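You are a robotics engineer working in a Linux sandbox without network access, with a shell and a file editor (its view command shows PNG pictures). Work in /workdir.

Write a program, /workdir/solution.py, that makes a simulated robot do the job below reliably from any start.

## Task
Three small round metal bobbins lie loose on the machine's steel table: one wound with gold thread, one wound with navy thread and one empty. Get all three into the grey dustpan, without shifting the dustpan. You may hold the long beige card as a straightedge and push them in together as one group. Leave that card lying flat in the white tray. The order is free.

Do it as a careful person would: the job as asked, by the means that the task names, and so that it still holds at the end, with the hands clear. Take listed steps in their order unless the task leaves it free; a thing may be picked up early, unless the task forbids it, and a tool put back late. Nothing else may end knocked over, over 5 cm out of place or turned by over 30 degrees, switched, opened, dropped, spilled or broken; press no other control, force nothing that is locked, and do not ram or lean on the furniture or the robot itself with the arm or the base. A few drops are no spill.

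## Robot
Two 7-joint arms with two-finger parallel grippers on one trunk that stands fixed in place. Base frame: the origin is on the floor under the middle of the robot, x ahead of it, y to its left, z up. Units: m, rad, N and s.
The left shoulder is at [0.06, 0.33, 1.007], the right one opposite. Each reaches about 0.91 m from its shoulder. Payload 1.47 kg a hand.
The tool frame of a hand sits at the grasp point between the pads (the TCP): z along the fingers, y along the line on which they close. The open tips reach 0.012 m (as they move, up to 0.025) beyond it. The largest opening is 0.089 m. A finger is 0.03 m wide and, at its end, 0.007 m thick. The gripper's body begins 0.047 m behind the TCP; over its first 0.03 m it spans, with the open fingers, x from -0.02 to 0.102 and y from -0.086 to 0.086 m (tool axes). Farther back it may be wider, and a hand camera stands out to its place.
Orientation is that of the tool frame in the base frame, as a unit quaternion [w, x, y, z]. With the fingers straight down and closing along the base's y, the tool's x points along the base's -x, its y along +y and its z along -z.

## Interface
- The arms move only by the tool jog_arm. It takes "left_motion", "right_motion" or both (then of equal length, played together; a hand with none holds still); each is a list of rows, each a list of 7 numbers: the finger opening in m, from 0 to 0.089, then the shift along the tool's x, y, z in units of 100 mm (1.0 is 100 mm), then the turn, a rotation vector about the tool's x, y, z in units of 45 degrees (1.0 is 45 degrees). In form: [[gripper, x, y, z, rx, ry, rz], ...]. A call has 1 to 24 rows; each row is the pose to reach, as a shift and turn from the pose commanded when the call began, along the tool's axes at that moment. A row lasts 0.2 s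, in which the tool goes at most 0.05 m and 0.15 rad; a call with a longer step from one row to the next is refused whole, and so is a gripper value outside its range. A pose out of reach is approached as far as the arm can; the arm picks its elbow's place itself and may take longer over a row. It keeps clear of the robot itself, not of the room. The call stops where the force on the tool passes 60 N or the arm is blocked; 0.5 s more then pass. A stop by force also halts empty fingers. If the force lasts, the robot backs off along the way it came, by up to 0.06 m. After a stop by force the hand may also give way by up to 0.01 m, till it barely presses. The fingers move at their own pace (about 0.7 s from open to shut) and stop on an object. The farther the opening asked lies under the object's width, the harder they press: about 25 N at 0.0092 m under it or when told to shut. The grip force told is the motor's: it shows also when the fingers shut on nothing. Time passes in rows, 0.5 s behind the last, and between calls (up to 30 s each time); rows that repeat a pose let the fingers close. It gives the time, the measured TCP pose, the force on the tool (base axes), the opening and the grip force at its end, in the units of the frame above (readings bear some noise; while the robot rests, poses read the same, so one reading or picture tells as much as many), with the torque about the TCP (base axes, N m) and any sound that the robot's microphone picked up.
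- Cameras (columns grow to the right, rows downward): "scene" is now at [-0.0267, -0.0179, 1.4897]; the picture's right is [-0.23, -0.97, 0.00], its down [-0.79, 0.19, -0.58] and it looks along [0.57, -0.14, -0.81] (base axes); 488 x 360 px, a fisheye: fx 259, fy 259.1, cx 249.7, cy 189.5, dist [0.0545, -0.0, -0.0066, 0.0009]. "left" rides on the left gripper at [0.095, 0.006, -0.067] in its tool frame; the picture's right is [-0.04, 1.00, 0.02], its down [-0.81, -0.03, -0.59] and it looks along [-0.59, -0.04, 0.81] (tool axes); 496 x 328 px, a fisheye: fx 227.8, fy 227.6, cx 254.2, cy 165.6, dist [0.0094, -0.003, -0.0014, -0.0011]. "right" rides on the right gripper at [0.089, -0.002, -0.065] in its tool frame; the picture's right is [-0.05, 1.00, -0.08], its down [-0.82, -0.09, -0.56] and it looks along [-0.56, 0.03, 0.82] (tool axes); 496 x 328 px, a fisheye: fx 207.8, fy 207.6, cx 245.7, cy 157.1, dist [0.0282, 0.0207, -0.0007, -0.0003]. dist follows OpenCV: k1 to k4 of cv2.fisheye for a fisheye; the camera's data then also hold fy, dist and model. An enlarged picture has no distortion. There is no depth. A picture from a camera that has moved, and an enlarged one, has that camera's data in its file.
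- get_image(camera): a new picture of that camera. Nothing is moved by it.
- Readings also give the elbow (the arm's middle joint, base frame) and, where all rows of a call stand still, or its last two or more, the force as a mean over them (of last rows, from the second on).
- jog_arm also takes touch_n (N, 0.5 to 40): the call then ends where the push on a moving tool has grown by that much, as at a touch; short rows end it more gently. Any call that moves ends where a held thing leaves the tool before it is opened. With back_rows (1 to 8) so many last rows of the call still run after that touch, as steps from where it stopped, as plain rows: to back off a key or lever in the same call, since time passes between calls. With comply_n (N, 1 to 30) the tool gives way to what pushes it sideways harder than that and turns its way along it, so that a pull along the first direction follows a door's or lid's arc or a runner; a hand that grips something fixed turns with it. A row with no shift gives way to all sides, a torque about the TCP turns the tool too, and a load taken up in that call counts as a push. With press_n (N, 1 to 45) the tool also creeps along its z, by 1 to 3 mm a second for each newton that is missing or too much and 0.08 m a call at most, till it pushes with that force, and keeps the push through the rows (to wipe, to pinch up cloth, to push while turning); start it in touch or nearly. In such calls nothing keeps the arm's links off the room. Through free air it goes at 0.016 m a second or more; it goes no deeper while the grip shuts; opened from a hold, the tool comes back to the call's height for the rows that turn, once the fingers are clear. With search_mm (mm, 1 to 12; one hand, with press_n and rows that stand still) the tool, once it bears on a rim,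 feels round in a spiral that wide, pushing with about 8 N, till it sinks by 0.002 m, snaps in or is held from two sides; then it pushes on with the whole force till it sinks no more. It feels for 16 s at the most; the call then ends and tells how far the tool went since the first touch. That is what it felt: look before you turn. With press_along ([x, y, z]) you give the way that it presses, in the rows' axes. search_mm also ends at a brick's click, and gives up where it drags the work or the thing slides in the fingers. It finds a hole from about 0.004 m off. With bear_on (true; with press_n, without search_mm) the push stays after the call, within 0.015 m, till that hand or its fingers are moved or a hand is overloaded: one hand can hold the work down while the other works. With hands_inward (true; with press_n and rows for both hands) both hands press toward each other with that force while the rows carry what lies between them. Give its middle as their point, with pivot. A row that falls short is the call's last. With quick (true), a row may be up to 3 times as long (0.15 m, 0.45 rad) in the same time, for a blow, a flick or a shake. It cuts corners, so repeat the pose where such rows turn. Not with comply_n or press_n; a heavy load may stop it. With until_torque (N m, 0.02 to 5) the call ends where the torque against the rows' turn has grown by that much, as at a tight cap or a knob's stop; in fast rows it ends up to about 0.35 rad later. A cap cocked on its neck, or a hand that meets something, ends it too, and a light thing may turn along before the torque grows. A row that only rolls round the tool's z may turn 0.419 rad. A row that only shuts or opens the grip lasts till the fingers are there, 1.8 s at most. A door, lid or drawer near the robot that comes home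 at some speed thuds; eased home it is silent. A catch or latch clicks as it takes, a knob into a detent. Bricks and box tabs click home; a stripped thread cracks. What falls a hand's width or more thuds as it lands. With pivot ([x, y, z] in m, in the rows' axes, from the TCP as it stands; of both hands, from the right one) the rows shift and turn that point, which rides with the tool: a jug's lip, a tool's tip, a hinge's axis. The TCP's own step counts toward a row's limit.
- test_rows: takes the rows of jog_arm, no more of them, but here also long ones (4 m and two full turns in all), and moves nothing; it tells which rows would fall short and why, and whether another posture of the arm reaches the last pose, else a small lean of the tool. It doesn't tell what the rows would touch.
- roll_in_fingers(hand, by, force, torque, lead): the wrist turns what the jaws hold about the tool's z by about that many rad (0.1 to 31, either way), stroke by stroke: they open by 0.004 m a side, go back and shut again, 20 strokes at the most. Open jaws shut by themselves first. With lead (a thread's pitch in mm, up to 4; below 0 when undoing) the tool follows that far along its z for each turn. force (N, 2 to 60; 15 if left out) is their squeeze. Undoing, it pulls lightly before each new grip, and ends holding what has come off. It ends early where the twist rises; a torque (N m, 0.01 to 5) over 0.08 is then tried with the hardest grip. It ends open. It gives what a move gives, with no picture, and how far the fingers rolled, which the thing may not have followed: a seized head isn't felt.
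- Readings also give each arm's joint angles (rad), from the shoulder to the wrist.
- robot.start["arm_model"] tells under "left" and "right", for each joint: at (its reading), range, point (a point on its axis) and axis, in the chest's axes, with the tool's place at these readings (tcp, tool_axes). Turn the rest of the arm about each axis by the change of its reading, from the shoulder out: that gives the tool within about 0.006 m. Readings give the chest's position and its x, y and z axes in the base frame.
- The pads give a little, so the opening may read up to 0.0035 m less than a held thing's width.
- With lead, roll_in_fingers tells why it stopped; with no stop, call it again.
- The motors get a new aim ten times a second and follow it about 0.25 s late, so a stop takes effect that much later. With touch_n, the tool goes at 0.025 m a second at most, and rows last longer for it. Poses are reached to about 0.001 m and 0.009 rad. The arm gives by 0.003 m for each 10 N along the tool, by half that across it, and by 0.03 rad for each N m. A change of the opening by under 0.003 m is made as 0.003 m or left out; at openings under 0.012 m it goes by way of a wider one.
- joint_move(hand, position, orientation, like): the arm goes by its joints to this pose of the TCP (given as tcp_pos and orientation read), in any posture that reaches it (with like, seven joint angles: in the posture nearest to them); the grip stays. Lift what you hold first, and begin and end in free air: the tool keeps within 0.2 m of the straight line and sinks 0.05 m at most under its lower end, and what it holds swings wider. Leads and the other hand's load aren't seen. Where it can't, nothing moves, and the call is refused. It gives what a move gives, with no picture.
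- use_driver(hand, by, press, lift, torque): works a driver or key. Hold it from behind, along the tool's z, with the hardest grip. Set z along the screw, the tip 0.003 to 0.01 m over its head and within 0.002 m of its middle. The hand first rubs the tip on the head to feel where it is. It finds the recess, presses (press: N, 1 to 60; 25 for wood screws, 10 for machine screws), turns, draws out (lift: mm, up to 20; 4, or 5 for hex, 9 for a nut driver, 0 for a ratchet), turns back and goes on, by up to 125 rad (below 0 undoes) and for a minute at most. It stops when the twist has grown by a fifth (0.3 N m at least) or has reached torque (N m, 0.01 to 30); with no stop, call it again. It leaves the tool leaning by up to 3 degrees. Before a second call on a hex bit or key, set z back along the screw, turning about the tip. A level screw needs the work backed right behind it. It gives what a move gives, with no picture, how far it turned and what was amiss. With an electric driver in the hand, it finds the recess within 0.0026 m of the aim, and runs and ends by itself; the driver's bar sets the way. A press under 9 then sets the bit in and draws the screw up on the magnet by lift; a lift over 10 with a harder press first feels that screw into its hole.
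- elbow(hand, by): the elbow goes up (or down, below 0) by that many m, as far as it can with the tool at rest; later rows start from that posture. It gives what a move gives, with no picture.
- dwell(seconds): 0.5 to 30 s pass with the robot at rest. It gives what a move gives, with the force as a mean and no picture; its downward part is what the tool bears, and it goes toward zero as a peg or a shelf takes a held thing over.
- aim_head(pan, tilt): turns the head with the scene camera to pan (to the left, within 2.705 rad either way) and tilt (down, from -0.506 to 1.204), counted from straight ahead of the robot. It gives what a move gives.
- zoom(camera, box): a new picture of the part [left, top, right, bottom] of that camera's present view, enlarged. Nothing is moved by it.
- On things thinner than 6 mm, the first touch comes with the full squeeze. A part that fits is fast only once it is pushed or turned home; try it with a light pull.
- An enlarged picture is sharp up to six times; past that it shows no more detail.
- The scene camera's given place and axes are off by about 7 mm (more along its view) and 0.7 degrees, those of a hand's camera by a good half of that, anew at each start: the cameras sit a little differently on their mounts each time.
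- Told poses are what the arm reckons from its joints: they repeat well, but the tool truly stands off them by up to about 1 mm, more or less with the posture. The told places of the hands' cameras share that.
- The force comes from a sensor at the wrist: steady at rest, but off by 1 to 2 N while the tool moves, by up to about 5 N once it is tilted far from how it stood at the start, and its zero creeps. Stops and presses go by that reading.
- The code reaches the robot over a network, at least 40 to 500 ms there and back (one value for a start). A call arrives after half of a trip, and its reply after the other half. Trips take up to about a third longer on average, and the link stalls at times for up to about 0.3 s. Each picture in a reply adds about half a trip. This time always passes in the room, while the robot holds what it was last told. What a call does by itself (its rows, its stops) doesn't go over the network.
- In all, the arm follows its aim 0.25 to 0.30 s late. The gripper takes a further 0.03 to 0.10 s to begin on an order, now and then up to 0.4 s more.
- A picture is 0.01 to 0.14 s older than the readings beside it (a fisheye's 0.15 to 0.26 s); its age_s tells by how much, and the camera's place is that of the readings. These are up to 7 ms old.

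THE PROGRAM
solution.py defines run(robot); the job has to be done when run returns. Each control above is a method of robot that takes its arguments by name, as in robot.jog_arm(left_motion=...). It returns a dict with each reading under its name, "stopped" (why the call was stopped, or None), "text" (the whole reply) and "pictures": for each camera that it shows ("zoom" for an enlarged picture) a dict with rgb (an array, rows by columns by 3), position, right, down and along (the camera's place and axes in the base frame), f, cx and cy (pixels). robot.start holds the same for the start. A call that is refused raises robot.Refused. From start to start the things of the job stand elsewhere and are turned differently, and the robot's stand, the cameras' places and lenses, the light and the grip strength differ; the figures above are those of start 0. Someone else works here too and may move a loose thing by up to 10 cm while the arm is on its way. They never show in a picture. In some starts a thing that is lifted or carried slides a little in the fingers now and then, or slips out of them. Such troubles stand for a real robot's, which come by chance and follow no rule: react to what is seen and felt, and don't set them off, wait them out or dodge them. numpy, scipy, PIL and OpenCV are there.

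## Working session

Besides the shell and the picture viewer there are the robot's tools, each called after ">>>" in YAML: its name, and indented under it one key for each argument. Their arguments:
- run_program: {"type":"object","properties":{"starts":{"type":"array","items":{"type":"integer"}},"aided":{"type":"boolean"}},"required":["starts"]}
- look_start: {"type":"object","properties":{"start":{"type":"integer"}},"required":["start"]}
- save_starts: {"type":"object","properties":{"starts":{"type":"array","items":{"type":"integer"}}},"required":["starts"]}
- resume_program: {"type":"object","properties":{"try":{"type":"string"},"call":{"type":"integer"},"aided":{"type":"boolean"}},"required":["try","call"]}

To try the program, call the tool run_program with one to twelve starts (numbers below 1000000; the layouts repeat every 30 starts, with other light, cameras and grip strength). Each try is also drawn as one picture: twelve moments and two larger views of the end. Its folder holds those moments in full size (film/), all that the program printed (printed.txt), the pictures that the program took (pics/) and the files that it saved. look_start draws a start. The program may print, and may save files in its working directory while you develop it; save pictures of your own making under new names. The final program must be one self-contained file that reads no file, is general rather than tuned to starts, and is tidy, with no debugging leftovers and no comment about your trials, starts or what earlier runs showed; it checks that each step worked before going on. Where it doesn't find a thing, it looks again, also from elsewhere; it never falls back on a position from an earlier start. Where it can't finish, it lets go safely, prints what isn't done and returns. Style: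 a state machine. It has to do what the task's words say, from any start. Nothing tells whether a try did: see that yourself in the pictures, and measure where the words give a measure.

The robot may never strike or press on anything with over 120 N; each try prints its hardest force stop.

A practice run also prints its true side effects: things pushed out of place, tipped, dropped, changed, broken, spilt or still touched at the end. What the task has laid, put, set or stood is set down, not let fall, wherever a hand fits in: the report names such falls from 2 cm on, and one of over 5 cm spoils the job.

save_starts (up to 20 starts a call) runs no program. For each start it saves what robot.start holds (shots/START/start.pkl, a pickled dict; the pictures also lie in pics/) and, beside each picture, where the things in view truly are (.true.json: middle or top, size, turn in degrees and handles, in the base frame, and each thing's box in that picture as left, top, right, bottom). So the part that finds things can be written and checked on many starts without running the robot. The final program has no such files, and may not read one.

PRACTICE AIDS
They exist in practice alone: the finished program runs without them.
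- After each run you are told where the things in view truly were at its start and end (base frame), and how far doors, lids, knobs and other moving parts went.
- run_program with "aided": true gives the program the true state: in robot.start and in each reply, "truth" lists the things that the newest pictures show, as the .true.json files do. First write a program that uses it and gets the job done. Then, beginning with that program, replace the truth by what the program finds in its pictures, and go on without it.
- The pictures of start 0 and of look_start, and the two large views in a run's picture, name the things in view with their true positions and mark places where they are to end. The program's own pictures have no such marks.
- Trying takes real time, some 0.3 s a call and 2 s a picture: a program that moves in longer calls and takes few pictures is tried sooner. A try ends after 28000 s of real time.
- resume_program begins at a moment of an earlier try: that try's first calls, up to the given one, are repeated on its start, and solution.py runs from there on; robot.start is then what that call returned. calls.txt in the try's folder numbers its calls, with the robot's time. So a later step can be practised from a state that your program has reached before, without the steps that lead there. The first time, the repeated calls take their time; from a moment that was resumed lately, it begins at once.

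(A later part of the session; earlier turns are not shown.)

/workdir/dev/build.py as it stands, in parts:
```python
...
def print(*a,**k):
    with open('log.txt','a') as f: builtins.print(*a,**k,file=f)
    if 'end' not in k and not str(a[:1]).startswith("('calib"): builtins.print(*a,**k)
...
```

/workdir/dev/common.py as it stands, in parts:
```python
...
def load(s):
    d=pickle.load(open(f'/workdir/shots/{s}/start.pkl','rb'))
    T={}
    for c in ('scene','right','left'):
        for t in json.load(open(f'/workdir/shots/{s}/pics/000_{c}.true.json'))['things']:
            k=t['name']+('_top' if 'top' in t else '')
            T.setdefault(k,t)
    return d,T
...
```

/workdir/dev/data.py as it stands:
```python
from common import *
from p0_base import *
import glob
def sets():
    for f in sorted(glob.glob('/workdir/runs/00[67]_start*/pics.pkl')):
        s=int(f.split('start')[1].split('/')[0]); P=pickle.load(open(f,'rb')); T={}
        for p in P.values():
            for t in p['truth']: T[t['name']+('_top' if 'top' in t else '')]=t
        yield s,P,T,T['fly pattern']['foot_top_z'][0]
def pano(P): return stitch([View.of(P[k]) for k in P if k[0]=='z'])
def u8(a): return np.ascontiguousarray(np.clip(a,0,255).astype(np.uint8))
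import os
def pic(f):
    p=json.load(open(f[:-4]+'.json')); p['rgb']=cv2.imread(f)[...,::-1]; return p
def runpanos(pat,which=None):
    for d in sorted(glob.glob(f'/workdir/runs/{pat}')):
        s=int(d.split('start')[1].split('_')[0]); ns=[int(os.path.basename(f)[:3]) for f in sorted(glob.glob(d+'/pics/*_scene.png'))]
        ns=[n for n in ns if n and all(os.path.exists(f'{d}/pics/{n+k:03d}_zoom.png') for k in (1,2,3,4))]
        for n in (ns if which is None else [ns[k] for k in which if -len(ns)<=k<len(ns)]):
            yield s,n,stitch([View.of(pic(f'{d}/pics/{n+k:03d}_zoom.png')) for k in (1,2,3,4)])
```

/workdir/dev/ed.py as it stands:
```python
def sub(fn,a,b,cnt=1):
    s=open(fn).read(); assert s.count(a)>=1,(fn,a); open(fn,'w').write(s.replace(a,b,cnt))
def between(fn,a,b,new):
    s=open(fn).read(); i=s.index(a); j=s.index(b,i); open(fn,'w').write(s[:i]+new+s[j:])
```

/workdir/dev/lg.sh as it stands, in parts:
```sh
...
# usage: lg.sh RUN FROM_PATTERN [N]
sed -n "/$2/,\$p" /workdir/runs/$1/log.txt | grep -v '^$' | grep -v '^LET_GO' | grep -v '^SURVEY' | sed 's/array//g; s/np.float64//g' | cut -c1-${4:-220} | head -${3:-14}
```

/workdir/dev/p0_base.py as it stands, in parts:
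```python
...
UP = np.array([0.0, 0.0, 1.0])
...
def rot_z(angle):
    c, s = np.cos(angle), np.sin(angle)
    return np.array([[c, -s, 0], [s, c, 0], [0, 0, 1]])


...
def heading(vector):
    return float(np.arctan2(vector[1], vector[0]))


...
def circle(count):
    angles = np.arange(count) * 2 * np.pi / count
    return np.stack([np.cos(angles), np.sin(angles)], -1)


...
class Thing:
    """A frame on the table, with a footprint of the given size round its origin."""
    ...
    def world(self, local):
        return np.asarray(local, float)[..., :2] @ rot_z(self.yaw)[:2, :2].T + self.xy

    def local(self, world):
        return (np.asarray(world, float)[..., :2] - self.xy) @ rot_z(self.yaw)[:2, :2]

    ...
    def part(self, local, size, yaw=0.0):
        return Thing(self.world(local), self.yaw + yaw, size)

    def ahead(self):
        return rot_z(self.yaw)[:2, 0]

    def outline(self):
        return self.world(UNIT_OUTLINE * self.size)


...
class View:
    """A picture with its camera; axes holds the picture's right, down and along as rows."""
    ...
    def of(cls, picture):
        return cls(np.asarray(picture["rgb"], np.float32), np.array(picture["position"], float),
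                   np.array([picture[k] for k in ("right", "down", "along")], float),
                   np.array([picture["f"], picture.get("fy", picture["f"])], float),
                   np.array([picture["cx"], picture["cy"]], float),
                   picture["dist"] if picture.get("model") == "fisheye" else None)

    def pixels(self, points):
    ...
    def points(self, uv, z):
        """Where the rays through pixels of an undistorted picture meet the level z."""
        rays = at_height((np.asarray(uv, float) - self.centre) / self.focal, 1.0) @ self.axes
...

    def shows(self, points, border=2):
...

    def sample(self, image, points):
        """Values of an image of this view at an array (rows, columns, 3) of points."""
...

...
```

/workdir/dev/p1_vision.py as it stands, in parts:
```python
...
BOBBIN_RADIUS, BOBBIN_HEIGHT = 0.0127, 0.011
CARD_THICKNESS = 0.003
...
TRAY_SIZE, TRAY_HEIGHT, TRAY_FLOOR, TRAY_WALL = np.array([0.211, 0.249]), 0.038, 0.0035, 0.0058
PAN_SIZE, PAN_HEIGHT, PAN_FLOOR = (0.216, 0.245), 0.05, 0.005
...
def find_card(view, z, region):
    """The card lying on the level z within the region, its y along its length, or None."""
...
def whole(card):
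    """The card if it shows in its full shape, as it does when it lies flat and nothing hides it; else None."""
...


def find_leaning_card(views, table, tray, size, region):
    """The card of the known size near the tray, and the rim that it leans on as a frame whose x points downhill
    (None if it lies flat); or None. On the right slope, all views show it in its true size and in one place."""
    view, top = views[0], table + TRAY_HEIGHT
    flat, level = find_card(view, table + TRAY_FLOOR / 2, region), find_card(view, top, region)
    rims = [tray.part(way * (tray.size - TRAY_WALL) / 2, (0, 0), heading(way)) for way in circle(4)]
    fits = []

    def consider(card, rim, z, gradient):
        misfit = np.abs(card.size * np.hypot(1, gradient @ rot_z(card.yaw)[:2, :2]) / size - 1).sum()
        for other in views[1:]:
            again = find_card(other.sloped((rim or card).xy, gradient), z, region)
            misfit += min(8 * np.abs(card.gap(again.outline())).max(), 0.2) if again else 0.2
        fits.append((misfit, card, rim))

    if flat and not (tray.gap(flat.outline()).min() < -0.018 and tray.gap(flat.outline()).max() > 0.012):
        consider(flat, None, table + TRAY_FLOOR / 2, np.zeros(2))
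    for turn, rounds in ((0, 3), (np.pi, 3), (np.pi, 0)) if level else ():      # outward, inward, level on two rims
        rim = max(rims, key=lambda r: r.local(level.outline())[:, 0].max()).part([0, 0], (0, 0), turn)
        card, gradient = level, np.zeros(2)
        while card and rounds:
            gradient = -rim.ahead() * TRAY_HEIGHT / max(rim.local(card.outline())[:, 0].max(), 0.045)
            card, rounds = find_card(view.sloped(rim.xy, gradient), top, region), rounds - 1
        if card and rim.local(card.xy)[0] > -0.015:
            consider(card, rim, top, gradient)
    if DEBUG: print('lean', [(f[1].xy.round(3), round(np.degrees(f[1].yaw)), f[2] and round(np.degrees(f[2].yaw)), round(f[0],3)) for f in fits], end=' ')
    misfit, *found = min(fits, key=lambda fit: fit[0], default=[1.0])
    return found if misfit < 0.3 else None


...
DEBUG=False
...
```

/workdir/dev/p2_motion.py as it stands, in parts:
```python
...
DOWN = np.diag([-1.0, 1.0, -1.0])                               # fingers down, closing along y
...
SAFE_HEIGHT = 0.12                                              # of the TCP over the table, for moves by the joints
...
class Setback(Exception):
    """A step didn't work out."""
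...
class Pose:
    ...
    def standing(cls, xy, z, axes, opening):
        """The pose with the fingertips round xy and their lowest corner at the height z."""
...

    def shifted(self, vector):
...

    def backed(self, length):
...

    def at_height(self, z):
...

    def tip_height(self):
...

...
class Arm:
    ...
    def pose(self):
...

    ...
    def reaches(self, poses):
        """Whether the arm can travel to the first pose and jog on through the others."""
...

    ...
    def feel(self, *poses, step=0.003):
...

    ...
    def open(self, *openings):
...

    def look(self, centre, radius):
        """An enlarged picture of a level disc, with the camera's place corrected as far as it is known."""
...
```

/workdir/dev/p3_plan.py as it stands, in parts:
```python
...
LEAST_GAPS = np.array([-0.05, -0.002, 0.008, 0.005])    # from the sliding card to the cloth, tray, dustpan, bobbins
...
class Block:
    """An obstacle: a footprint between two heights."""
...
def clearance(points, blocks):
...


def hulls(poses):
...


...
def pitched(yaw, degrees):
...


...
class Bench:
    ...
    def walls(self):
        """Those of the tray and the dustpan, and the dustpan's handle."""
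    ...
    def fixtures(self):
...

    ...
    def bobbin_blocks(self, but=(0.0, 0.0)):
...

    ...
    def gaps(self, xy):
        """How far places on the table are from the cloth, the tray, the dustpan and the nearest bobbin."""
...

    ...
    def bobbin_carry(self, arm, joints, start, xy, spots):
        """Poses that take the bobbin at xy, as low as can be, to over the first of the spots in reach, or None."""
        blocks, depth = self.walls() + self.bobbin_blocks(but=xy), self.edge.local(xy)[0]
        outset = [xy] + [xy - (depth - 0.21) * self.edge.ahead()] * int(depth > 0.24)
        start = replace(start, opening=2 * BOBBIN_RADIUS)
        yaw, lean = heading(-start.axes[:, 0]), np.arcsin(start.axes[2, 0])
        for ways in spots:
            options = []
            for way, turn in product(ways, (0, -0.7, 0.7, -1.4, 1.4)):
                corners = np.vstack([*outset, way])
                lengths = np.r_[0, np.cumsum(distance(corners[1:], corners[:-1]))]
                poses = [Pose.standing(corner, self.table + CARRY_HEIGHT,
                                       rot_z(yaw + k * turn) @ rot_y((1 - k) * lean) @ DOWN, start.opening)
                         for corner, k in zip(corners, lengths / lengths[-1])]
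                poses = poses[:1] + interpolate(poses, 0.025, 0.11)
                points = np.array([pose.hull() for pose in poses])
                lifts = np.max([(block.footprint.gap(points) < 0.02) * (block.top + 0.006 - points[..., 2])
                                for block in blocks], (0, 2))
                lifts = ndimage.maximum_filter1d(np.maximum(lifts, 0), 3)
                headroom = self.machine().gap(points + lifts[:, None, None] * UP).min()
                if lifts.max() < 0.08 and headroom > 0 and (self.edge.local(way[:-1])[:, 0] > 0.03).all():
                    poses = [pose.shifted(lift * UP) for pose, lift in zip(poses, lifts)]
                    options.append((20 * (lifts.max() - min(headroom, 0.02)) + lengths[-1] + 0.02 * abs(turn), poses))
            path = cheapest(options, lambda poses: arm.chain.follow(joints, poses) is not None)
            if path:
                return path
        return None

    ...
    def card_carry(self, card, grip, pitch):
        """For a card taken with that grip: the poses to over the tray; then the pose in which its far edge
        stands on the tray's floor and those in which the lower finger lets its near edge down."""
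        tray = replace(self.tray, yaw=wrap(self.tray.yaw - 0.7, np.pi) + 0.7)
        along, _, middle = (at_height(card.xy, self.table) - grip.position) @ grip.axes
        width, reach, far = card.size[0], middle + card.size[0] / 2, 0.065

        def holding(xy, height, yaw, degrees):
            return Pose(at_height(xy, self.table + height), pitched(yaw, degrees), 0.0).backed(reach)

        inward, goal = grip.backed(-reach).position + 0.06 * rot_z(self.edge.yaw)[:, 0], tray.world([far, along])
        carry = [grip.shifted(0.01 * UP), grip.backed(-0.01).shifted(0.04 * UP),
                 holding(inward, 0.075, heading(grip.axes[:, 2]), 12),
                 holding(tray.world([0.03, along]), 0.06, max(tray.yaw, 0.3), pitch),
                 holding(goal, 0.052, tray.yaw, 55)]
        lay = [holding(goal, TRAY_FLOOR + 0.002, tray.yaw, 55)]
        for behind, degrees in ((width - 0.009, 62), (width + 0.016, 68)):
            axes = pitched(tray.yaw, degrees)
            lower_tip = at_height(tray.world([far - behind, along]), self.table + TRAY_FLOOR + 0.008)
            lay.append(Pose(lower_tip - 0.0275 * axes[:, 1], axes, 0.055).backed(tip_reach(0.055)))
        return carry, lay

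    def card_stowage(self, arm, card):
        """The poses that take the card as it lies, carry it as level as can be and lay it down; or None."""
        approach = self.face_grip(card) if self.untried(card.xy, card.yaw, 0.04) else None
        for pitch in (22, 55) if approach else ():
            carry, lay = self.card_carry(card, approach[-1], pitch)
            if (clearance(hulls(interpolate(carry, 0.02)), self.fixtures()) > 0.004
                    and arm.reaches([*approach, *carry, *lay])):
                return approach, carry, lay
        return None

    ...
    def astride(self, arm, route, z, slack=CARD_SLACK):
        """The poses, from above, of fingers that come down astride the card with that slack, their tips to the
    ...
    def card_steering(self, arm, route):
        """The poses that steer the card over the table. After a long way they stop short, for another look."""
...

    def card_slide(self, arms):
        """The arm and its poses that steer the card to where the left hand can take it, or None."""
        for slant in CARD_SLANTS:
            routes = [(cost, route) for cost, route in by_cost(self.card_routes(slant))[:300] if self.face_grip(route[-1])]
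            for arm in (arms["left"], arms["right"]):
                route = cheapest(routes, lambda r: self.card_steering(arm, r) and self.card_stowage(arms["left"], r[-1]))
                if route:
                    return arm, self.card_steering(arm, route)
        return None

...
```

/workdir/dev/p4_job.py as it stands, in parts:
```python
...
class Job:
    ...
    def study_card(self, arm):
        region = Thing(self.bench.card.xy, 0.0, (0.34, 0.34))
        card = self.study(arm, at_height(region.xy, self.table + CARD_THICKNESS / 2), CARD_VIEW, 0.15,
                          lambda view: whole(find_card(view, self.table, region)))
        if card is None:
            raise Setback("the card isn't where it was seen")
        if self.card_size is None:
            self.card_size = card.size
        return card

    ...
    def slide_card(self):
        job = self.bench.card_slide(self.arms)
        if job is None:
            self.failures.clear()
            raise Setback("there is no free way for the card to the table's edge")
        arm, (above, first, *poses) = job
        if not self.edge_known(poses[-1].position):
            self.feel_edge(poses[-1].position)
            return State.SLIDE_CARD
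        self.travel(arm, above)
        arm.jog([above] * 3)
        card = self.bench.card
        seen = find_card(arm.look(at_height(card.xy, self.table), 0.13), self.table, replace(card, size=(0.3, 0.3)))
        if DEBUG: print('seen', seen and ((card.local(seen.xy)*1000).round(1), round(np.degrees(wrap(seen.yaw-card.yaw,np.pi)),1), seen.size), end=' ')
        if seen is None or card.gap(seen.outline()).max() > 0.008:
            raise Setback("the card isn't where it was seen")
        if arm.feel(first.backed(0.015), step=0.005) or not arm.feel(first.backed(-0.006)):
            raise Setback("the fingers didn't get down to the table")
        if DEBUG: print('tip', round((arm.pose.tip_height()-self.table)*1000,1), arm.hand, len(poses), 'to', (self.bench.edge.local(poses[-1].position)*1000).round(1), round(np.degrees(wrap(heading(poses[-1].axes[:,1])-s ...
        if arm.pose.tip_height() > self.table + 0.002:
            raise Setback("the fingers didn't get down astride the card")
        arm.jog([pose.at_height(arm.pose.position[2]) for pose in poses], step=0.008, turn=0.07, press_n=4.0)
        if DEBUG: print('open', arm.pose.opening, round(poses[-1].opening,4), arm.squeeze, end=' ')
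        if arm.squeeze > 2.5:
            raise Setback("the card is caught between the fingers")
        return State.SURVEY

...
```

>>> resume_program:
  try: "029_start146"
  call: 181
  aided: true

```text
start 146: the program ran to its end; ended at 415 s after 30 calls; force stops 0; side effects: none; picture: runs/036_start146/film.png
truly, at the start (base frame, m): full gold bobbin middle [0.63, 0.133, 0.931], turned 156.0 degrees; dustpan top [0.612, -0.288, 0.93], turned 91.0 degrees; empty bobbin middle [0.523, -0.035, 0.931], turned 136.0 degrees; full navy bobbin middle [0.667, 0.093, 0.931], turned -15.0 degrees; fly pattern middle [0.554, 0.092, 0.927], turned -179.0 degrees; issue tray top [0.533, 0.345, 0.929], turned 13.0 degrees; dustpan middle [0.613, -0.326, 0.957], turned 91.0 degrees; issue tray middle [0.533, 0.345, 0.945], turned 13.0 degrees
truly, at the end (base frame, m): full gold bobbin middle [0.621, -0.308, 0.934], turned 155.0 degrees; dustpan top [0.614, -0.292, 0.93], turned 91.0 degrees; full navy bobbin middle [0.561, -0.305, 0.934], turned -16.0 degrees; fly pattern middle [0.587, 0.062, 0.927], turned 131.0 degrees; issue tray top [0.533, 0.345, 0.929], turned 13.0 degrees; issue tray middle [0.533, 0.345, 0.945], turned 13.0 degrees
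tip 0.0034834863870463195
[-0.7, 0.2, 3.2]
4 0.05 [0.514 0.147 0.927] 130.0 (array([0.537, 0.118, 0.927]), 130.0)
tip 0.00330666666666668
[-0.8, 1.1, 4.3]
4 0.03 [0.537 0.118 0.927] 130.0 (array([0.561, 0.09 , 0.927]), 131.0)
tip 0.0034853492657901386
[-0.8, 1.2, 7.6]
8 0.05 [0.561 0.09  0.927] 131.0 (array([0.587, 0.062, 0.927]), 131.0)
```

```bash
cd /workdir/dev && grep -n -i "drag\|press" old/p3_plan.py old/p4_job.py | head -20; for r in 002_start1 004_start0 005_start0; do echo == $r; head -c 1200 ../runs/$r/printed.txt; done; for r in ../runs/006* ../runs/007*; do echo "$r: $(cat $r/log.txt $r/printed.txt 2>/dev/null | grep -c -i 'DRAG\|SLIDE_CARD @')"; done | tr '\n' ' '
```

```text
old/p3_plan.py:224:        """The poses, from above, of two fingertips that press on the card and slide it to the berth; or None."""
old/p3_plan.py:250:        """For a card that rests on the tray's rim: the poses, from above, of two fingertips that press on its low
old/p4_job.py:321:        self.drag(arm, poses, 0.004, 7.0)
old/p4_job.py:325:    def drag(self, arm, poses, slack, force):
old/p4_job.py:335:        arm.jog(poses[:1] * 3 + poses, step=0.008, turn=0.06, press_n=force)
old/p4_job.py:406:        self.drag(self.left, poses, 0.05, 4.0)
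== 002_start1
== 004_start0
time_s: 2.6
left_tcp_pos: [0.3, 0.4499, 1.2503]
left_orientation: [0.001, 0.001, 1.0, -0.002]
left_ft_force: [0.0, -0.6, -0.1]
left_torque: [0.06, 0.0, 0.01]
left_opening: 0.0888
left_grasp_force: 0.1
left_joint angles: [0.948, -0.782, -0.572, 1.606, -0.478, 2.173, -2.911]
left_elbow: [-0.019, 0.4891, 1.2459]
right_tcp_pos: [0.3601, -0.1536, 1.2459]
right_orientation: [-0.001, 0.0, 1.0, 0.001]
right_ft_force: [0.2, -0.6, 0.5]
right_torque: [0.07, 0.03, 0.01]
right_opening: 0.0888
right_grasp_force: 0.0
right_joint angles: [1.166, -0.298, -0.457, 1.478, -0.138, 1.93, -2.464]
right_elbow: [0.065, -0.377, 1.3008]
left joints allow a turn about the tool's z of: [0.873, -6.283]
chest position: [0.0002, -0.0003, 1.007]
chest axes: [[1.0, 0.0, 0.0], [0.0, 1.0, 0.0002], [0.0, -0.0002, 1.0]]
head pan, tilt: [-0.234, 0.949] ['stopped', 'text', 'time_s', 'left_tcp_pos', 'left_orientation', 'left_ft_force', 'left_torque', 'left_opening', 'left_grasp_force', 'left_joint angles', 'left_elbow', 'right_tcp_pos', 'right_orientation', 'right_ft_force', 'right_torque', 'right_opening', 'right_grasp_force', 'right_joint angles', 'right_elbow', "left joints allow a turn about the tool's z of", 'chest p== 005_start0
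pre 8.7 [0.3705, 0.0497, 0.9369] [-0.2, 0.0, 0.4] [0.0, -0.02, 0.01] 0.0116 0.0 [0.757, -0.134, -0.023, 2.278, -0.003, 1.0, -2.405]
  STOP jog_arm stopped in row 9 (left hand): the force on the tool changed by as much as was asked; the commanded pose now lies on the row's line, as far along as the tool got
edge 11.6 [0.3927, 0.0497, 0.9358] [-1.0, -0.1, 0.1] [0.02, -0.03, 0.01] 0.0116 0.1 [0.74, -0.077, -0.038, 2.222, -0.003, 1.0, -2.438]
pre 18.0 [0.37, -0.0994, 0.9355] [-0.1, 0.0, -0.3] [0.0, -0.01, 0.01] 0.0116 0.1 [0.899, 0.227, 0.051, 1.85, -0.012, 1.066, -2.187]
  STOP jog_arm stopped in row 12 (left hand): the force on the tool changed by as much as was asked; the commanded pose now lies on the row's line, as far along as the tool got
edge 21.4 [0.3978, -0.1, 0.9355] [-1.0, -0.1, 0.1] [0.05, -0.02, 0.01] 0.0119 0.3 [0.867, 0.283, 0.042, 1.773, -0.012, 1.087, -2.227]
  STOP jog_arm stopped in row 9 (left hand): the force on the tool changed by as much as was asked; the commanded pose now lies on the row's line, as far along as the tool got
touch 35.9 [0.4925, -0.0039, 0.945] [-0.2, 0.2, 0.9] [-0.04, -0.03, 0.0] 0.0657 0.3 [0.632, 0.276, 0.03, 1.756, -0.009, 1.115, 0.696]
pres../runs/006_start30: 0 ../runs/006_start31: 0 ../runs/006_start32: 0 ../runs/006_start33: 0 ../runs/006_start34: 0 ../runs/006_start35: 0 ../runs/006_start36: 0 ../runs/006_start37: 0 ../runs/006_start38: 0 ../runs/006_start39: 0 ../runs/006_start40: 0 ../runs/006_start41: 0 ../runs/007_start42: 0 ../runs/007_start43: 0 ../runs/007_start44: 0 ../runs/007_start46: 0 ../runs/007_start47: 0 ../runs/007_start48: 0 ../runs/007_start49: 0 ../runs/007_start50: 0 ../runs/007_start51: 0 ../runs/007_start53: 0 ../runs/007_start54: 0 ../runs/007_start57: 0 head: cannot open '../runs/002_start1/printed.txt'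 for reading: No such file or directory
```

```bash
cd /workdir/dev && sed -n 300,340p old/p4_job.py; for r in ../runs/006* ../runs/007* ../runs/009*; do echo "== $r"; grep -h -i 'SLIDE_CARD\|MEASURE_CARD\|^agree' $r/printed.txt | sed 's/array//g; s/np.float64//g' | cut -c1-170 | head -7; done | head -120
```

```text
        return State.SURVEY

    def slide_card(self):
        bench = self.bench
        self.study_tray()
        berth = bench.card_berth(self.left)
        if berth and (self.edge_point is None or distance(self.edge_point, berth.xy) > 0.13):
            self.feel_edge(berth.xy)
            berth = bench.card_berth(self.left)
        if berth is None:
            raise Setback("there is no room for the card at the table's edge")
        arm = next((arm for arm in (self.left, self.arms["right"]) if bench.card_slide(arm, berth)), None)
        if arm is None:
            raise Setback("no hand can slide the card to the table's edge")
        tray, card = replace(bench.tray), self.study_card(arm)
        if not self.agrees(card.xy, bench.card.xy):
            return State.SURVEY
        bench.tray, bench.card = tray, card
        poses = bench.card_slide(arm, berth)
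        if poses is None:
            raise Setback("there is no free way for the card to the table's edge")
        self.drag(arm, poses, 0.004, 7.0)
        bench.card = berth
        return State.TAKE_CARD

    def drag(self, arm, poses, slack, force):
        """Lays the fingertips on the card, which may lie higher by slack, and draws it through the poses."""
        above, first = poses[:2]
        self.travel(arm, above)
        arm.jog([above, first.backed(0.07), first.backed(slack + 0.008)], step=0.025)
        if not arm.feel(first.backed(-0.006)) or arm.pose.tip_height() > first.tip_height() + slack:
            raise Setback("the fingers didn't come down on the card")
        if DEBUG: print('tip', round((arm.pose.tip_height()-self.table)*1000,1), end=' ')
        if DEBUG: arm.look(at_height(self.bench.card.xy,self.table),0.13)
        poses = [pose.at_height(arm.pose.position[2]) for pose in poses[1:]]
        arm.jog(poses[:1] * 3 + poses, step=0.008, turn=0.06, press_n=force)
        arm.jog([arm.pose.backed(0.012)], step=0.004)

    def feel_edge(self, near):
        arm, edge = self.left, self.bench.edge
        poses = self.bench.edge_probe(arm, near)
== ../runs/006_start30
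== ../runs/006_start31
== ../runs/006_start32
== ../runs/006_start33
== ../runs/006_start34
== ../runs/006_start35
== ../runs/006_start36
== ../runs/006_start37
== ../runs/006_start38
== ../runs/006_start39
== ../runs/006_start40
== ../runs/006_start41
== ../runs/007_start42
== ../runs/007_start43
== ../runs/007_start44
== ../runs/007_start46
== ../runs/007_start47
== ../runs/007_start48
== ../runs/007_start49
== ../runs/007_start50
== ../runs/007_start51
== ../runs/007_start53
== ../runs/007_start54
== ../runs/007_start57
== ../runs/009_start60
agree [12.9 -5.9] 
SLIDE_CARD @140.2 above 0.73 edge [-5.1 -0.5] calib left [480.8  25.5  -1.8   3.3  -0.8] [-0.1  0.   0.  -0.1  0.1  0.1]
agree [-5.1  3.9] tip 3.5 
== ../runs/009_start61
agree [ 1.8 -0.5] 
SLIDE_CARD @124.4 above 0.64 edge [ -1.  100.5] calib left [440.9 108.4   0.1   5.2  -0.8] [ 0.5 -0.2  0.  -1.2 -0.5  1.4]
agree [-0.9  0.9] tip 3.0 
== ../runs/009_start62
agree [-16.4   7.9] 
SLIDE_CARD @134.0 above 0.66 edge [ 2.3 29.8] calib left [454.9  64.3  -3.1   4.8  -1.3] [-0.2  0.1  0.1 -0.3  0.1  0.2]
agree [ 0.8 -1.4] tip 3.2 
== ../runs/009_start63
agree [-10.8   5.5] 
SLIDE_CARD @137.9 above 0.71 edge [   3.9 -120.1] calib left [470.7 -66.2   4.5  -1.4   1.6] [ 0.  -0.1  0.1  0.1 -0.1 -0. ]
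agree [2.  2.3] tip 2.9 
== ../runs/009_start65
agree [9.8 9.5] 
SLIDE_CARD @160.2 above 0.67 edge [ -1.3 109.9] calib left [522.3 195.    3.6   0.4   1.2] [ 0.3  0.3 -0.4  0.2  0.1 -0.5]
agree [-1.2 -0.1] tip 2.9 
SLIDE_CARD @236.0 above 0.67 agree [-0.3 -0.4] tip 2.8 
SLIDE_CARD @282.3 above 0.67 agree [-0.1 -0.2] tip 2.6 
SLIDE_CARD @327.6 above 0.67 agree [-0.1 -0.3] tip 3.1 
SLIDE_CARD @371.7 above 0.67 agree [0.5 0.4] tip 3.0 
== ../runs/009_start68
agree [-13.9   3.9] 
SLIDE_CARD @138.4 above 0.72 edge [  1.9 -49.7] calib left [551.2 -56.4   0.8  -3.3   0.3] [-0.3 -0.1  0.2 -0.1  0.1  0.2]
agree [-1.9  0.6] tip 1.7 
== ../runs/009_start70
agree [-19.2  -0.5] 
SLIDE_CARD @140.6 above 0.72 edge [  1.8 -59.6] agree [-3.   6.4] tip 3.0 
== ../runs/009_start74
agree [-6.3 -0.4] 
SLIDE_CARD @121.1 above 0.66 edge [-0.1 89.6] calib left [546.    5.6  -2.   -2.6  -1.2] [ 0.3  0.4 -0.5  0.1  0.2 -0.5]
agree [-4.1  2.5] tip 3.0 
== ../runs/009_start76
agree [-20.7   3.6] 
SLIDE_CARD @147.8 above 0.68 edge [9.5 0.8] calib left [508.4  12.8  -1.8  -4.   -0.8] [-0.1 -0.3  0.2  0.1 -0.2  0.2]
agree [2.5 5.9] tip 3.9 
== ../runs/009_start83
agree [-2.7  6.3] 
agree [ 4.7 -2.9] 
SLIDE_CARD @186.4 above 0.66 edge [ 4.5 80. ] agree [-0.5 -2.2] tip 2.6 
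== ../runs/009_start87
agree [ 10.8 -10.2] 
SLIDE_CARD @139.4 above 0.68 edge [-5.5  9.6] calib left [607.2  47.1   1.7  -2.8   0.3] [ 0.5  0.  -0.3  0.4 -0.2 -0.4]
agree [-6.1  2.9] tip 3.4 
== ../runs/009_start88
agree [7.5 8.5] 
SLIDE_CARD @146.5 above 0.68 edge [  -3.1 -151. ] agree [-5.7  1.8] tip 3.0 
SLIDE_CARD @221.4 above 0.68 agree [ 0.7 -0.3] tip 4.1 
SLIDE_CARD @253.4 above 0.68 agree [-0.6 -0.4] tip 4.0 
SLIDE_CARD @287.2 above 0.68 agree [1.3 2.5] tip 3.9 
SLIDE_CARD @320.8 above 0.68 agree [-0.5 -1.2] tip 3.8 
SLIDE_CARD @356.6 above 0.68 agree [ 0.3 -0.1] tip 3.9 
```

```bash
cd /workdir/dev && export OMP_NUM_THREADS=1 && python3 - <<'E'
from ed import *
sub('p1_vision.py','''def find_leaning_card(''','''def card_in_place(view, z, card):
    """Whether the colour changes sharply along most of the card's outline, as it does if the card hasn't moved."""
    logs = np.log(cv2.GaussianBlur(view.rgb, (0, 0), 1.2) + 12)
    rings = at_height([replace(card, size=card.size + margin).outline() for margin in np.arange(-4, 5) * 0.003], z)
    colours = view.sample(logs, rings)
    sharp = np.linalg.norm(colours[2:] - colours[:-2], axis=-1).max(0) > 0.08
    shown = view.shows(rings).all(0)
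    if DEBUG: print('in place', round((sharp & shown).sum() / max(shown.sum(), 1), 2), shown.sum(), end=' ')
    return (sharp & shown).sum() > 0.65 * shown.sum()


def find_leaning_card(''')
between('p4_job.py','''        seen = find_card(arm.look(at_height(card.xy, self.table), 0.13)''','''            raise Setback("the card isn't where it was seen")
        if arm.feel(first.backed(0.015)''','''        if not card_in_place(arm.look(at_height(card.xy, self.table), 0.13), self.table + CARD_THICKNESS / 2, card):
''')
sub('p4_job.py','''        if arm.pose.tip_height() > self.table + 0.002:
            raise Setback("the fingers didn't get down astride the card")''','''        if arm.pose.tip_height() > first.tip_height() + 0.0022:
            raise Setback("the fingers didn't get down astride the card")''')
between('p3_plan.py','''        def holding(xy, height, yaw, degrees):''','''        for behind, degrees in''','''        def holding(x, y, height, yaw, degrees):
            return Pose(np.array([x, y, self.table + height]), pitched(yaw, degrees), 0.0).backed(reach)

        goal = tray.world([far, along])
        halts = [(*grip.backed(-reach).position[:2] + 0.06 * self.edge.ahead(), 0.075, heading(grip.axes[:, 2]), 12),
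                 (*tray.world([0.03, along]), 0.065, max(tray.yaw, 0.3), pitch), (*goal, 0.055, tray.yaw, 55)]
        carry = [grip.shifted(0.01 * UP), grip.backed(-0.01).shifted(0.04 * UP), holding(*halts[0])]
        for a, b in zip(halts, halts[1:]):      # yaw and pitch change apart, so that the card's ends stay level
            carry += [holding(*halt) for halt in np.linspace(a, b, 5)[1:]]
        lay = [holding(*goal, TRAY_FLOOR + 0.002, tray.yaw, 55)]
''')
sub('p3_plan.py','for pitch in (22, 55) if','for pitch in (22, 38, 55) if')
sub('p3_plan.py','''    def card_slide(self, arms):
        """The arm and its poses that steer the card to where the left hand can take it, or None."""''','''    def card_freeing(self, arm):
        """The poses that shift the card sideways to where it has more room, by fingers astride whichever part of it
        they fit round, or else by fingertips pressed on it; or None."""
        card = self.card
        shift = max((-0.06, -0.03, 0.03, 0.06),
                    key=lambda x: min(*self.gaps(card.world([x, 0])), 2 * self.edge.local(card.world([x, 0]))[0]))
        if (self.gaps(card.part([shift, 0], card.size).outline()).min(0) < LEAST_GAPS).any():
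            return None
        for grip in (0, 0.03, -0.03, 0.055, -0.055, 0.075, -0.075):
            route = [card.part([x, grip], card.size) for x in (0, shift)]
            poses = all(self.edge.local(place.xy)[0] > 0.02 for place in route) and self.astride(arm, route, self.table)
            if poses:
                return poses
        for roll in (0, np.pi):
            first, last = (Pose.standing(card.world([x, 0]), self.table + CARD_THICKNESS,
                                         rot_z(card.yaw + roll) @ DOWN, 0.05) for x in (0, shift))
            poses = [first.at_height(self.table + SAFE_HEIGHT), *[first] * 4, last]
            if clearance(hulls(poses), self.fixtures()) > 0.003 and arm.reaches(poses):
                return poses
        return None

    def card_slide(self, arms):
        """The arm and its poses that steer the card toward where the left hand can take it, or None."""''')
sub('p3_plan.py','''                    return arm, self.card_steering(arm, route)
        return None''','''                    return arm, self.card_steering(arm, route)
        return next(((arm, self.card_freeing(arm)) for arm in arms.values() if self.card_freeing(arm)), None)''')
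sub('p3_plan.py','''        blocks, depth = self.walls() + self.bobbin_blocks(but=xy), self.edge.local(xy)[0]
''','''        pan_floor = Block(self.pan, self.table + PAN_FLOOR + BOBBIN_RADIUS)     # the bobbin may hang from the tips
        blocks, depth = [pan_floor, *self.walls(), *self.bobbin_blocks(but=xy)], self.edge.local(xy)[0]
''')
E
cat > t25.py <<'E'
from t2 import *
import p1_vision,re,glob,io,contextlib
p1_vision.DEBUG=True
def recs(r):
    f=open(f'{r}/bench.pkl','rb'); o=[]
    try:
        while 1: o.append(pickle.load(f))
    except EOFError: return o
def sc(v,z,c):
    s=io.StringIO()
    with contextlib.redirect_stdout(s): card_in_place(v,z+0.0015,c)
    return float(s.getvalue().split()[2])
R=[]
for r in sorted(glob.glob('/workdir/runs/02[2589]_*')):
    if not os.path.exists(r+'/bench.pkl'): continue
    calls=[l.split() for l in open(r+'/calls.txt') if l[0].isdigit()]
    zs=[k for k,c in enumerate(calls) if c[-1]=='zoom']; ps=sorted(glob.glob(r+'/pics/*_zoom.png'))
    if len(zs)!=len(ps): print('mismatch',r,len(zs),len(ps)); continue
    rs=[x for x in recs(r) if x[0]=='slide_card']
    for k,p in zip(zs,ps):
        if calls[k-1][-1]!='jog_arm': continue
        x=next((x for x in rs if x[1]>=float(calls[k-1][1])-0.2),None)
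        c=Thing(x[6][0],x[6][1],np.array(x[6][2])); v=View.of(pic(p))
        o=[sc(v,x[2],c.part(d,c.size,a)) for d,a in (([0,0],0),([0.01,0],0),([0,0.015],0),([0,-0.03],0),([0.02,0.02],0),([0,0],0.2))]
        R.append(o)
        if o[0]<0.76 or max(o[1:])>0.7: print(p[-35:],o)
R=np.array(R); print(len(R),R.min(0),np.median(R,0),R.max(0),(R>0.65).mean(0))
E
python3 t25.py
```

```text
runs/025_start105/pics/125_zoom.png [0.98, 0.72, 0.56, 0.52, 0.16, 0.73]
runs/025_start105/pics/211_zoom.png [0.97, 0.73, 0.77, 0.55, 0.28, 0.69]
runs/025_start112/pics/114_zoom.png [0.7, 0.47, 0.84, 0.47, 0.3, 0.52]
runs/025_start112/pics/137_zoom.png [0.72, 0.31, 0.77, 0.45, 0.23, 0.5]
runs/025_start114/pics/112_zoom.png [0.98, 0.78, 0.61, 0.67, 0.22, 0.8]
runs/025_start114/pics/135_zoom.png [0.97, 0.53, 0.58, 0.66, 0.12, 0.75]
runs/025_start115/pics/114_zoom.png [0.97, 0.77, 0.5, 0.8, 0.14, 0.72]Traceback (most recent call last):
  File "/workdir/dev/t25.py", line 23, in <module>
    c=Thing(x[6][0],x[6][1],np.array(x[6][2])); v=View.of(pic(p))
            ~^^^
TypeError: 'NoneType' object is not subscriptable
```

```bash
cd /workdir/dev && export OMP_NUM_THREADS=1 && sed -i 's/^        c=Thing(x\[6\]/        if x is None: continue\n        c=Thing(x[6]/; s/if o\[0\]<0.76 or max(o\[1:\])>0.7/if o[0]<0.8/' t25.py && python3 t25.py; grep -h "seen" ../runs/025_start112/log.txt | sed 's/array//g; s/np.float64//g'| cut -c1-200
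```

```text
runs/025_start112/pics/114_zoom.png [0.7, 0.47, 0.84, 0.47, 0.3, 0.52]
runs/025_start112/pics/137_zoom.png [0.72, 0.31, 0.77, 0.45, 0.23, 0.5]
runs/025_start125/pics/138_zoom.png [0.75, 0.41, 0.64, 0.53, 0.14, 0.53]
runs/028_start118/pics/123_zoom.png [0.55, 0.52, 0.41, 0.34, 0.41, 0.64]
runs/028_start137/pics/145_zoom.png [0.72, 0.31, 0.47, 0.78, 0.11, 0.42]
runs/028_start143/pics/125_zoom.png [0.77, 0.92, 0.52, 0.28, 0.25, 0.66]
runs/028_start143/pics/147_zoom.png [0.73, 0.94, 0.36, 0.22, 0.19, 0.59]
runs/028_start143/pics/256_zoom.png [0.7, 0.92, 0.27, 0.23, 0.2, 0.58]
runs/029_start130/pics/115_zoom.png [0.33, 0.24, 0.35, 0.24, 0.38, 0.39]
runs/029_start140/pics/114_zoom.png [0.59, 0.34, 0.83, 0.48, 0.42, 0.66]
runs/029_start140/pics/137_zoom.png [0.73, 0.59, 0.56, 0.48, 0.16, 0.45]
runs/029_start140/pics/208_zoom.png [0.73, 0.56, 0.58, 0.48, 0.19, 0.48]
98 [0.33 0.24 0.27 0.22 0.06 0.39] [0.94  0.62  0.61  0.52  0.21  0.615] [1.   1.   0.84 0.81 0.52 0.8 ] [0.969 0.449 0.337 0.184 0.    0.327]
SLIDE_CARD @179.7 seen (([0.5, 2.7]), (0.0), ([0.0696, 0.2007])) tip 0.5 left 9 to [36.2 52. ] 30 
SLIDE_CARD @224.7 seen (([-0.2,  2.5]), (-0.1), ([0.0694, 0.1995])) tip 1.1 left 5 to [18.2 49.2] 30 
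```

```bash
cd /workdir/dev && export OMP_NUM_THREADS=1 && cat >> t25.py <<'E'
E
python3 - <<'E'
s=open('t25.py').read()
s=s.replace("if o[0]<0.8: print(p[-35:],o)","""if o[0]<0.8:
            print(p[-35:],o); im=v.rgb.astype(np.uint8).copy()
            for uv in v.pixels(at_height(c.outline(),x[2]+0.0015)): cv2.circle(im,tuple(int(a) for a in uv),2,(255,0,0),-1)
            IM.append(cv2.resize(im,(330,330)))""").replace("R=[]","R=[];IM=[]")
s+="""
IM=(IM+[IM[0]*0]*12)[:12]; cv2.imwrite('a.png',np.vstack([np.hstack(IM[k:k+4]) for k in (0,4,8)])[...,::-1])
"""
open('t25.py','w').write(s)
E
python3 t25.py | tail -1
```

```text
98 [0.33 0.24 0.27 0.22 0.06 0.39] [0.94  0.62  0.61  0.52  0.21  0.615] [1.   1.   0.84 0.81 0.52 0.8 ] [0.969 0.449 0.337 0.184 0.    0.327]
```

View /workdir/dev/a.png

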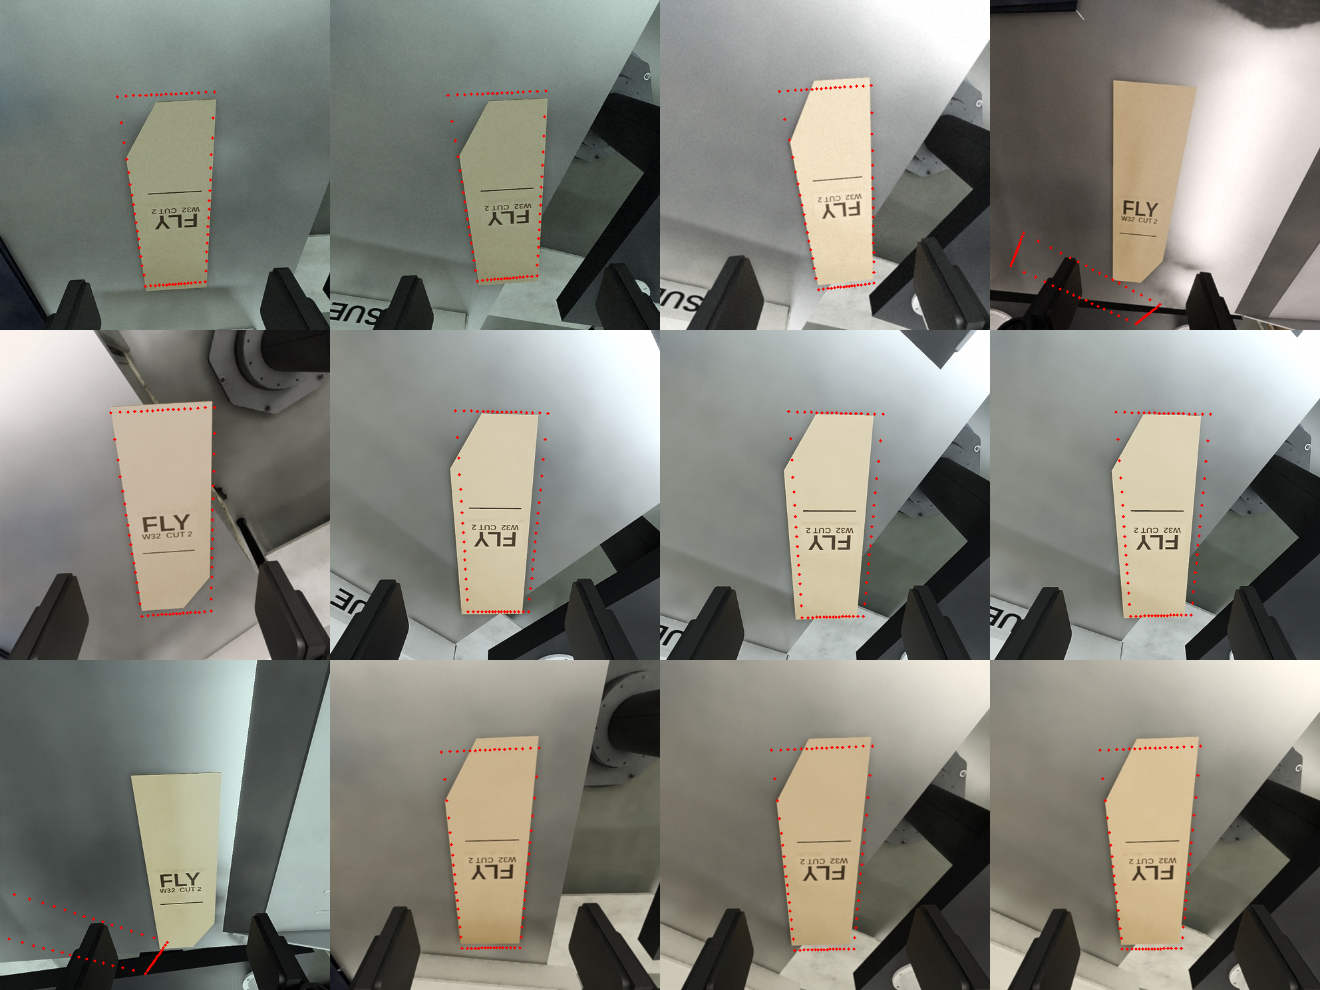

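```bash
cd /workdir/dev && export OMP_NUM_THREADS=1 && python3 - <<'E'
from ed import *
between('p1_vision.py','def card_in_place','def find_leaning_card(','''def card_in_place(view, z, card):
    """Whether the colour changes sharply along each side of the card, as it does if the card hasn't moved."""
    rings = at_height([replace(card, size=card.size + margin).outline() for margin in np.arange(-4, 5) * 0.003], z)
    colours = view.sample(np.log(cv2.GaussianBlur(view.rgb, (0, 0), 1.2) + 12), rings)
    plain = (np.linalg.norm(colours[2:] - colours[:-2], axis=-1).max(0) < 0.08) & view.shows(rings).all(0)
    if DEBUG: print('in place', round(1-np.roll(plain, 8).reshape(4, -1).mean(1).max(),2), end=' ')
    return np.roll(plain, len(plain) // 8).reshape(4, -1).mean(1).max() < 0.65


''')
s=open('t25.py').read()
s=s.replace("v=View.of(pic(p))\n","v=View.of(pic(p)); f=whole(find_card(v,x[2],Thing(v.points(np.array(v.rgb.shape[1::-1])/2,x[2])[:2],0,(0.36,0.36)))); c=replace(f,size=c.size) if f else c\n").replace("o[0]<0.8:","o[0]<0.6:").replace("(R>0.65)","(R>0.35)").replace("([0.01,0],0)","([0.015,0],0)").replace("IM=(IM+[IM[0]*0]*12)","IM=(IM+[np.zeros((330,330,3),np.uint8)]*12)")
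open('t25.py','w').write(s)
E
python3 t25.py
```

```text
/runs/028_start14/pics/137_zoom.png [0.56, 0.12, 0.06, 0.0, 0.06, 0.31]
/runs/028_start14/pics/217_zoom.png [0.19, 0.06, 0.19, 0.0, 0.12, 0.44]
/runs/028_start14/pics/261_zoom.png [0.19, 0.06, 0.19, 0.0, 0.12, 0.19]
/runs/029_start14/pics/137_zoom.png [0.5, 0.12, 0.0, 0.0, 0.06, 0.31]
98 [0.19 0.   0.   0.   0.   0.19] [0.88 0.   0.12 0.   0.06 0.44] [1.   0.31 0.44 0.31 0.31 0.56] [0.98  0.    0.031 0.    0.    0.898]
```

```bash
cd /workdir/dev && export OMP_NUM_THREADS=1 && tail -8 t2.py && timeout 560 python3 t2.py bc 2>&1 | cut -c1-200
```

```text
def one(s):
    b,L,R=mk(s); A={'left':L,'right':R}; o=f'{s} '
    if 'b' in sys.argv[1]: o+=bob(b,A)
    if 'c' in sys.argv[1]: b.bobbins=(); o+=card(b,A)
    return o
if __name__=='__main__':
    from multiprocessing import Pool
    for o in Pool(2).imap(one,[int(a) for a in sys.argv[2:]] or list(EDGE)): print(o,flush=True)
30 [r l0 c42 h24 v7] [r l0 c55 h24 v7] [r l-26 c22 h24 v5] l4 1.5s l2 1.0s OK y 0.01 a 35 wrist -0.14 pitch 15 room [0.124 0.049 0.071 0.204]
31 [r l0 c55 h24 v7] [r l-10 c46 h24 v7] [r l0 c73 h24 v7] l3 2.3s l2 2.2s OK y 0.09 a 34 wrist -0.06 pitch 15 room [0.121 0.064 0.119 0.216]
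32 [r l0 c31 h24 v7] [r l0 c45 h24 v7] [r l0 c57 h24 v7] l3 2.1s l2 1.6s OK y 0.05 a 35 wrist -0.11 pitch 15 room [0.123 0.03  0.076 0.171]
33 [r l0 c50 h24 v7] [r l0 c45 h24 v7] [r l0 c25 h24 v7] l5 0.9s l2 0.2s OK y -0.04 a 26 wrist -0.14 pitch 15 room [0.121 0.034 0.049 0.174]
34 [r l-10 c22 h70 v7] [r l-19 c10 h70 v7] [r l-19 c23 h70 v7] l3 2.1s l2 1.6s OK y 0.07 a 27 wrist -0.05 pitch 15 room [0.123 0.052 0.079 0.245]
35 [r l0 c55 h24 v7] [r l-10 c37 h24 v7] [r l-19 c64 h24 v7] l4 2.2s l2 2.2s OK y 0.11 a 41 wrist -0.07 pitch 15 room [0.121 0.076 0.094 0.207]
36 [r l0 c26 h24 v7] [r l-19 c22 h24 v7] [r l0 c41 h24 v7] l4 3.1s l2 2.5s OK y -0.05 a -31 wrist 0.10 pitch 15 room [0.128 0.065 0.187 0.285]
37 [r l0 c50 h24 v7] [r l0 c62 h24 v7] [r l-19 c23 h24 v7] l4 2.2s l2 2.0s OK y 0.05 a 34 wrist -0.11 pitch 15 room [0.12  0.059 0.076 0.203]
38 [r l0 c55 h24 v7] [r l0 c55 h24 v7] [r l0 c32 h24 v7] l4 2.9s l2 2.4s OK y -0.04 a -31 wrist 0.10 pitch 15 room [0.127 0.071 0.079 0.224]
39 [r l0 c40 h24 v7] [r l-10 c33 h24 v7] [r l-10 c28 h24 v7] l4 3.1s l2 1.9s OK y 0.08 a 34 wrist -0.08 pitch 15 room [0.121 0.053 0.093 0.21 ]
40 [r l-10 c41 h24 v7] [r l0 c86 h24 v7] [r l0 c19 h24 v7] r4 5.9s l2 2.2s OK y -0.02 a -31 wrist 0.12 pitch 15 room [0.128 0.033 0.08  0.222]
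41 [r l0 c59 h24 v7] [r l-10 c59 h24 v7] [r l-10 c41 h24 v7] l3 2.2s l2 1.7s OK y 0.08 a 38 wrist -0.09 pitch 18 room [0.125 0.044 0.12  0.22 ]
42 [r l0 c11 h24 v7] [r l0 c52 h24 v7] [r l-10 c55 h24 v7] l5 1.1s l2 0.6s OK y -0.03 a -25 wrist 0.08 pitch 15 room [0.127 0.063 0.057 0.197]
43 [r l0 c30 h24 v7] [r l0 c59 h24 v7] [r l0 c95 h24 v7] l3 2.0s l2 1.5s OK y 0.07 a 36 wrist -0.10 pitch 15 room [0.122 0.04  0.086 0.204]
44 [r l-10 c43 h24 v7] [r l-10 c67 h24 v7] [r l-19 c13 h34 v7] l5 1.9s l2 2.1s OK y 0.05 a 38 wrist -0.12 pitch 15 room [0.123 0.067 0.048 0.174]
46 [r l0 c34 h56 v7] [r l0 c62 h70 v7] [r l-19 c18 h70 v7] l4 2.9s l2 2.5s OK y 0.02 a -24 wrist 0.12 pitch 15 room [0.127 0.039 0.227 0.438]
47 [r l0 c41 h24 v7] [r l0 c72 h24 v7] [r l0 c62 h24 v7] l4 3.5s l2 2.5s OK y -0.01 a -22 wrist 0.08 pitch 15 room [0.127 0.048 0.143 0.245]
48 [r l0 c55 h24 v7] [r l0 c25 h24 v7] [r l0 c45 h24 v7] l3 2.7s l3 2.1s OK y -0.04 a -34 wrist 0.11 pitch 15 room [0.125 0.018 0.099 0.214]
49 [r l0 c23 h24 v7] [r l0 c32 h24 v7] [r l-10 c62 h24 v7] l3 2.2s l2 2.1s OK y 0.05 a 40 wrist -0.14 pitch 18 room [0.115 0.06  0.075 0.178]
50 [r l0 c24 h24 v7] [r l0 c44 h24 v7] [r l10 c56 h24 v7] l3 2.4s l2 1.9s OK y 0.03 a 29 wrist -0.09 pitch 15 room [0.116 0.074 0.046 0.186]
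51 [r l-19 c40 h24 v7] [r l-10 c29 h24 v7] [r l0 c19 h44 v7] l6 1.4s l2 1.9s OK y 0.02 a -26 wrist 0.13 pitch 15 room [0.125 0.014 0.071 0.221]
53 [r l-10 c34 h24 v7] [r l-19 c42 h24 v7] [r l-26 c13 h31 v7] l3 2.4s l2 1.9s OK y 0.06 a 35 wrist -0.10 pitch 15 room [0.121 0.072 0.035 0.171]
54 [r l0 c46 h24 v7] [r l0 c38 h24 v7] [r l0 c45 h24 v7] l4 2.6s l2 2.3s OK y -0.03 a -29 wrist 0.10 pitch 15 room [0.129 0.025 0.127 0.267]
57 [r l-10 c22 h39 v7] [r l-10 c41 h29 v7] [r l-19 c15 h38 v5] l3 2.9s l2 2.2s OK y 0.01 a 29 wrist -0.12 pitch 15 room [0.121 0.09  0.08  0.18 ]
```

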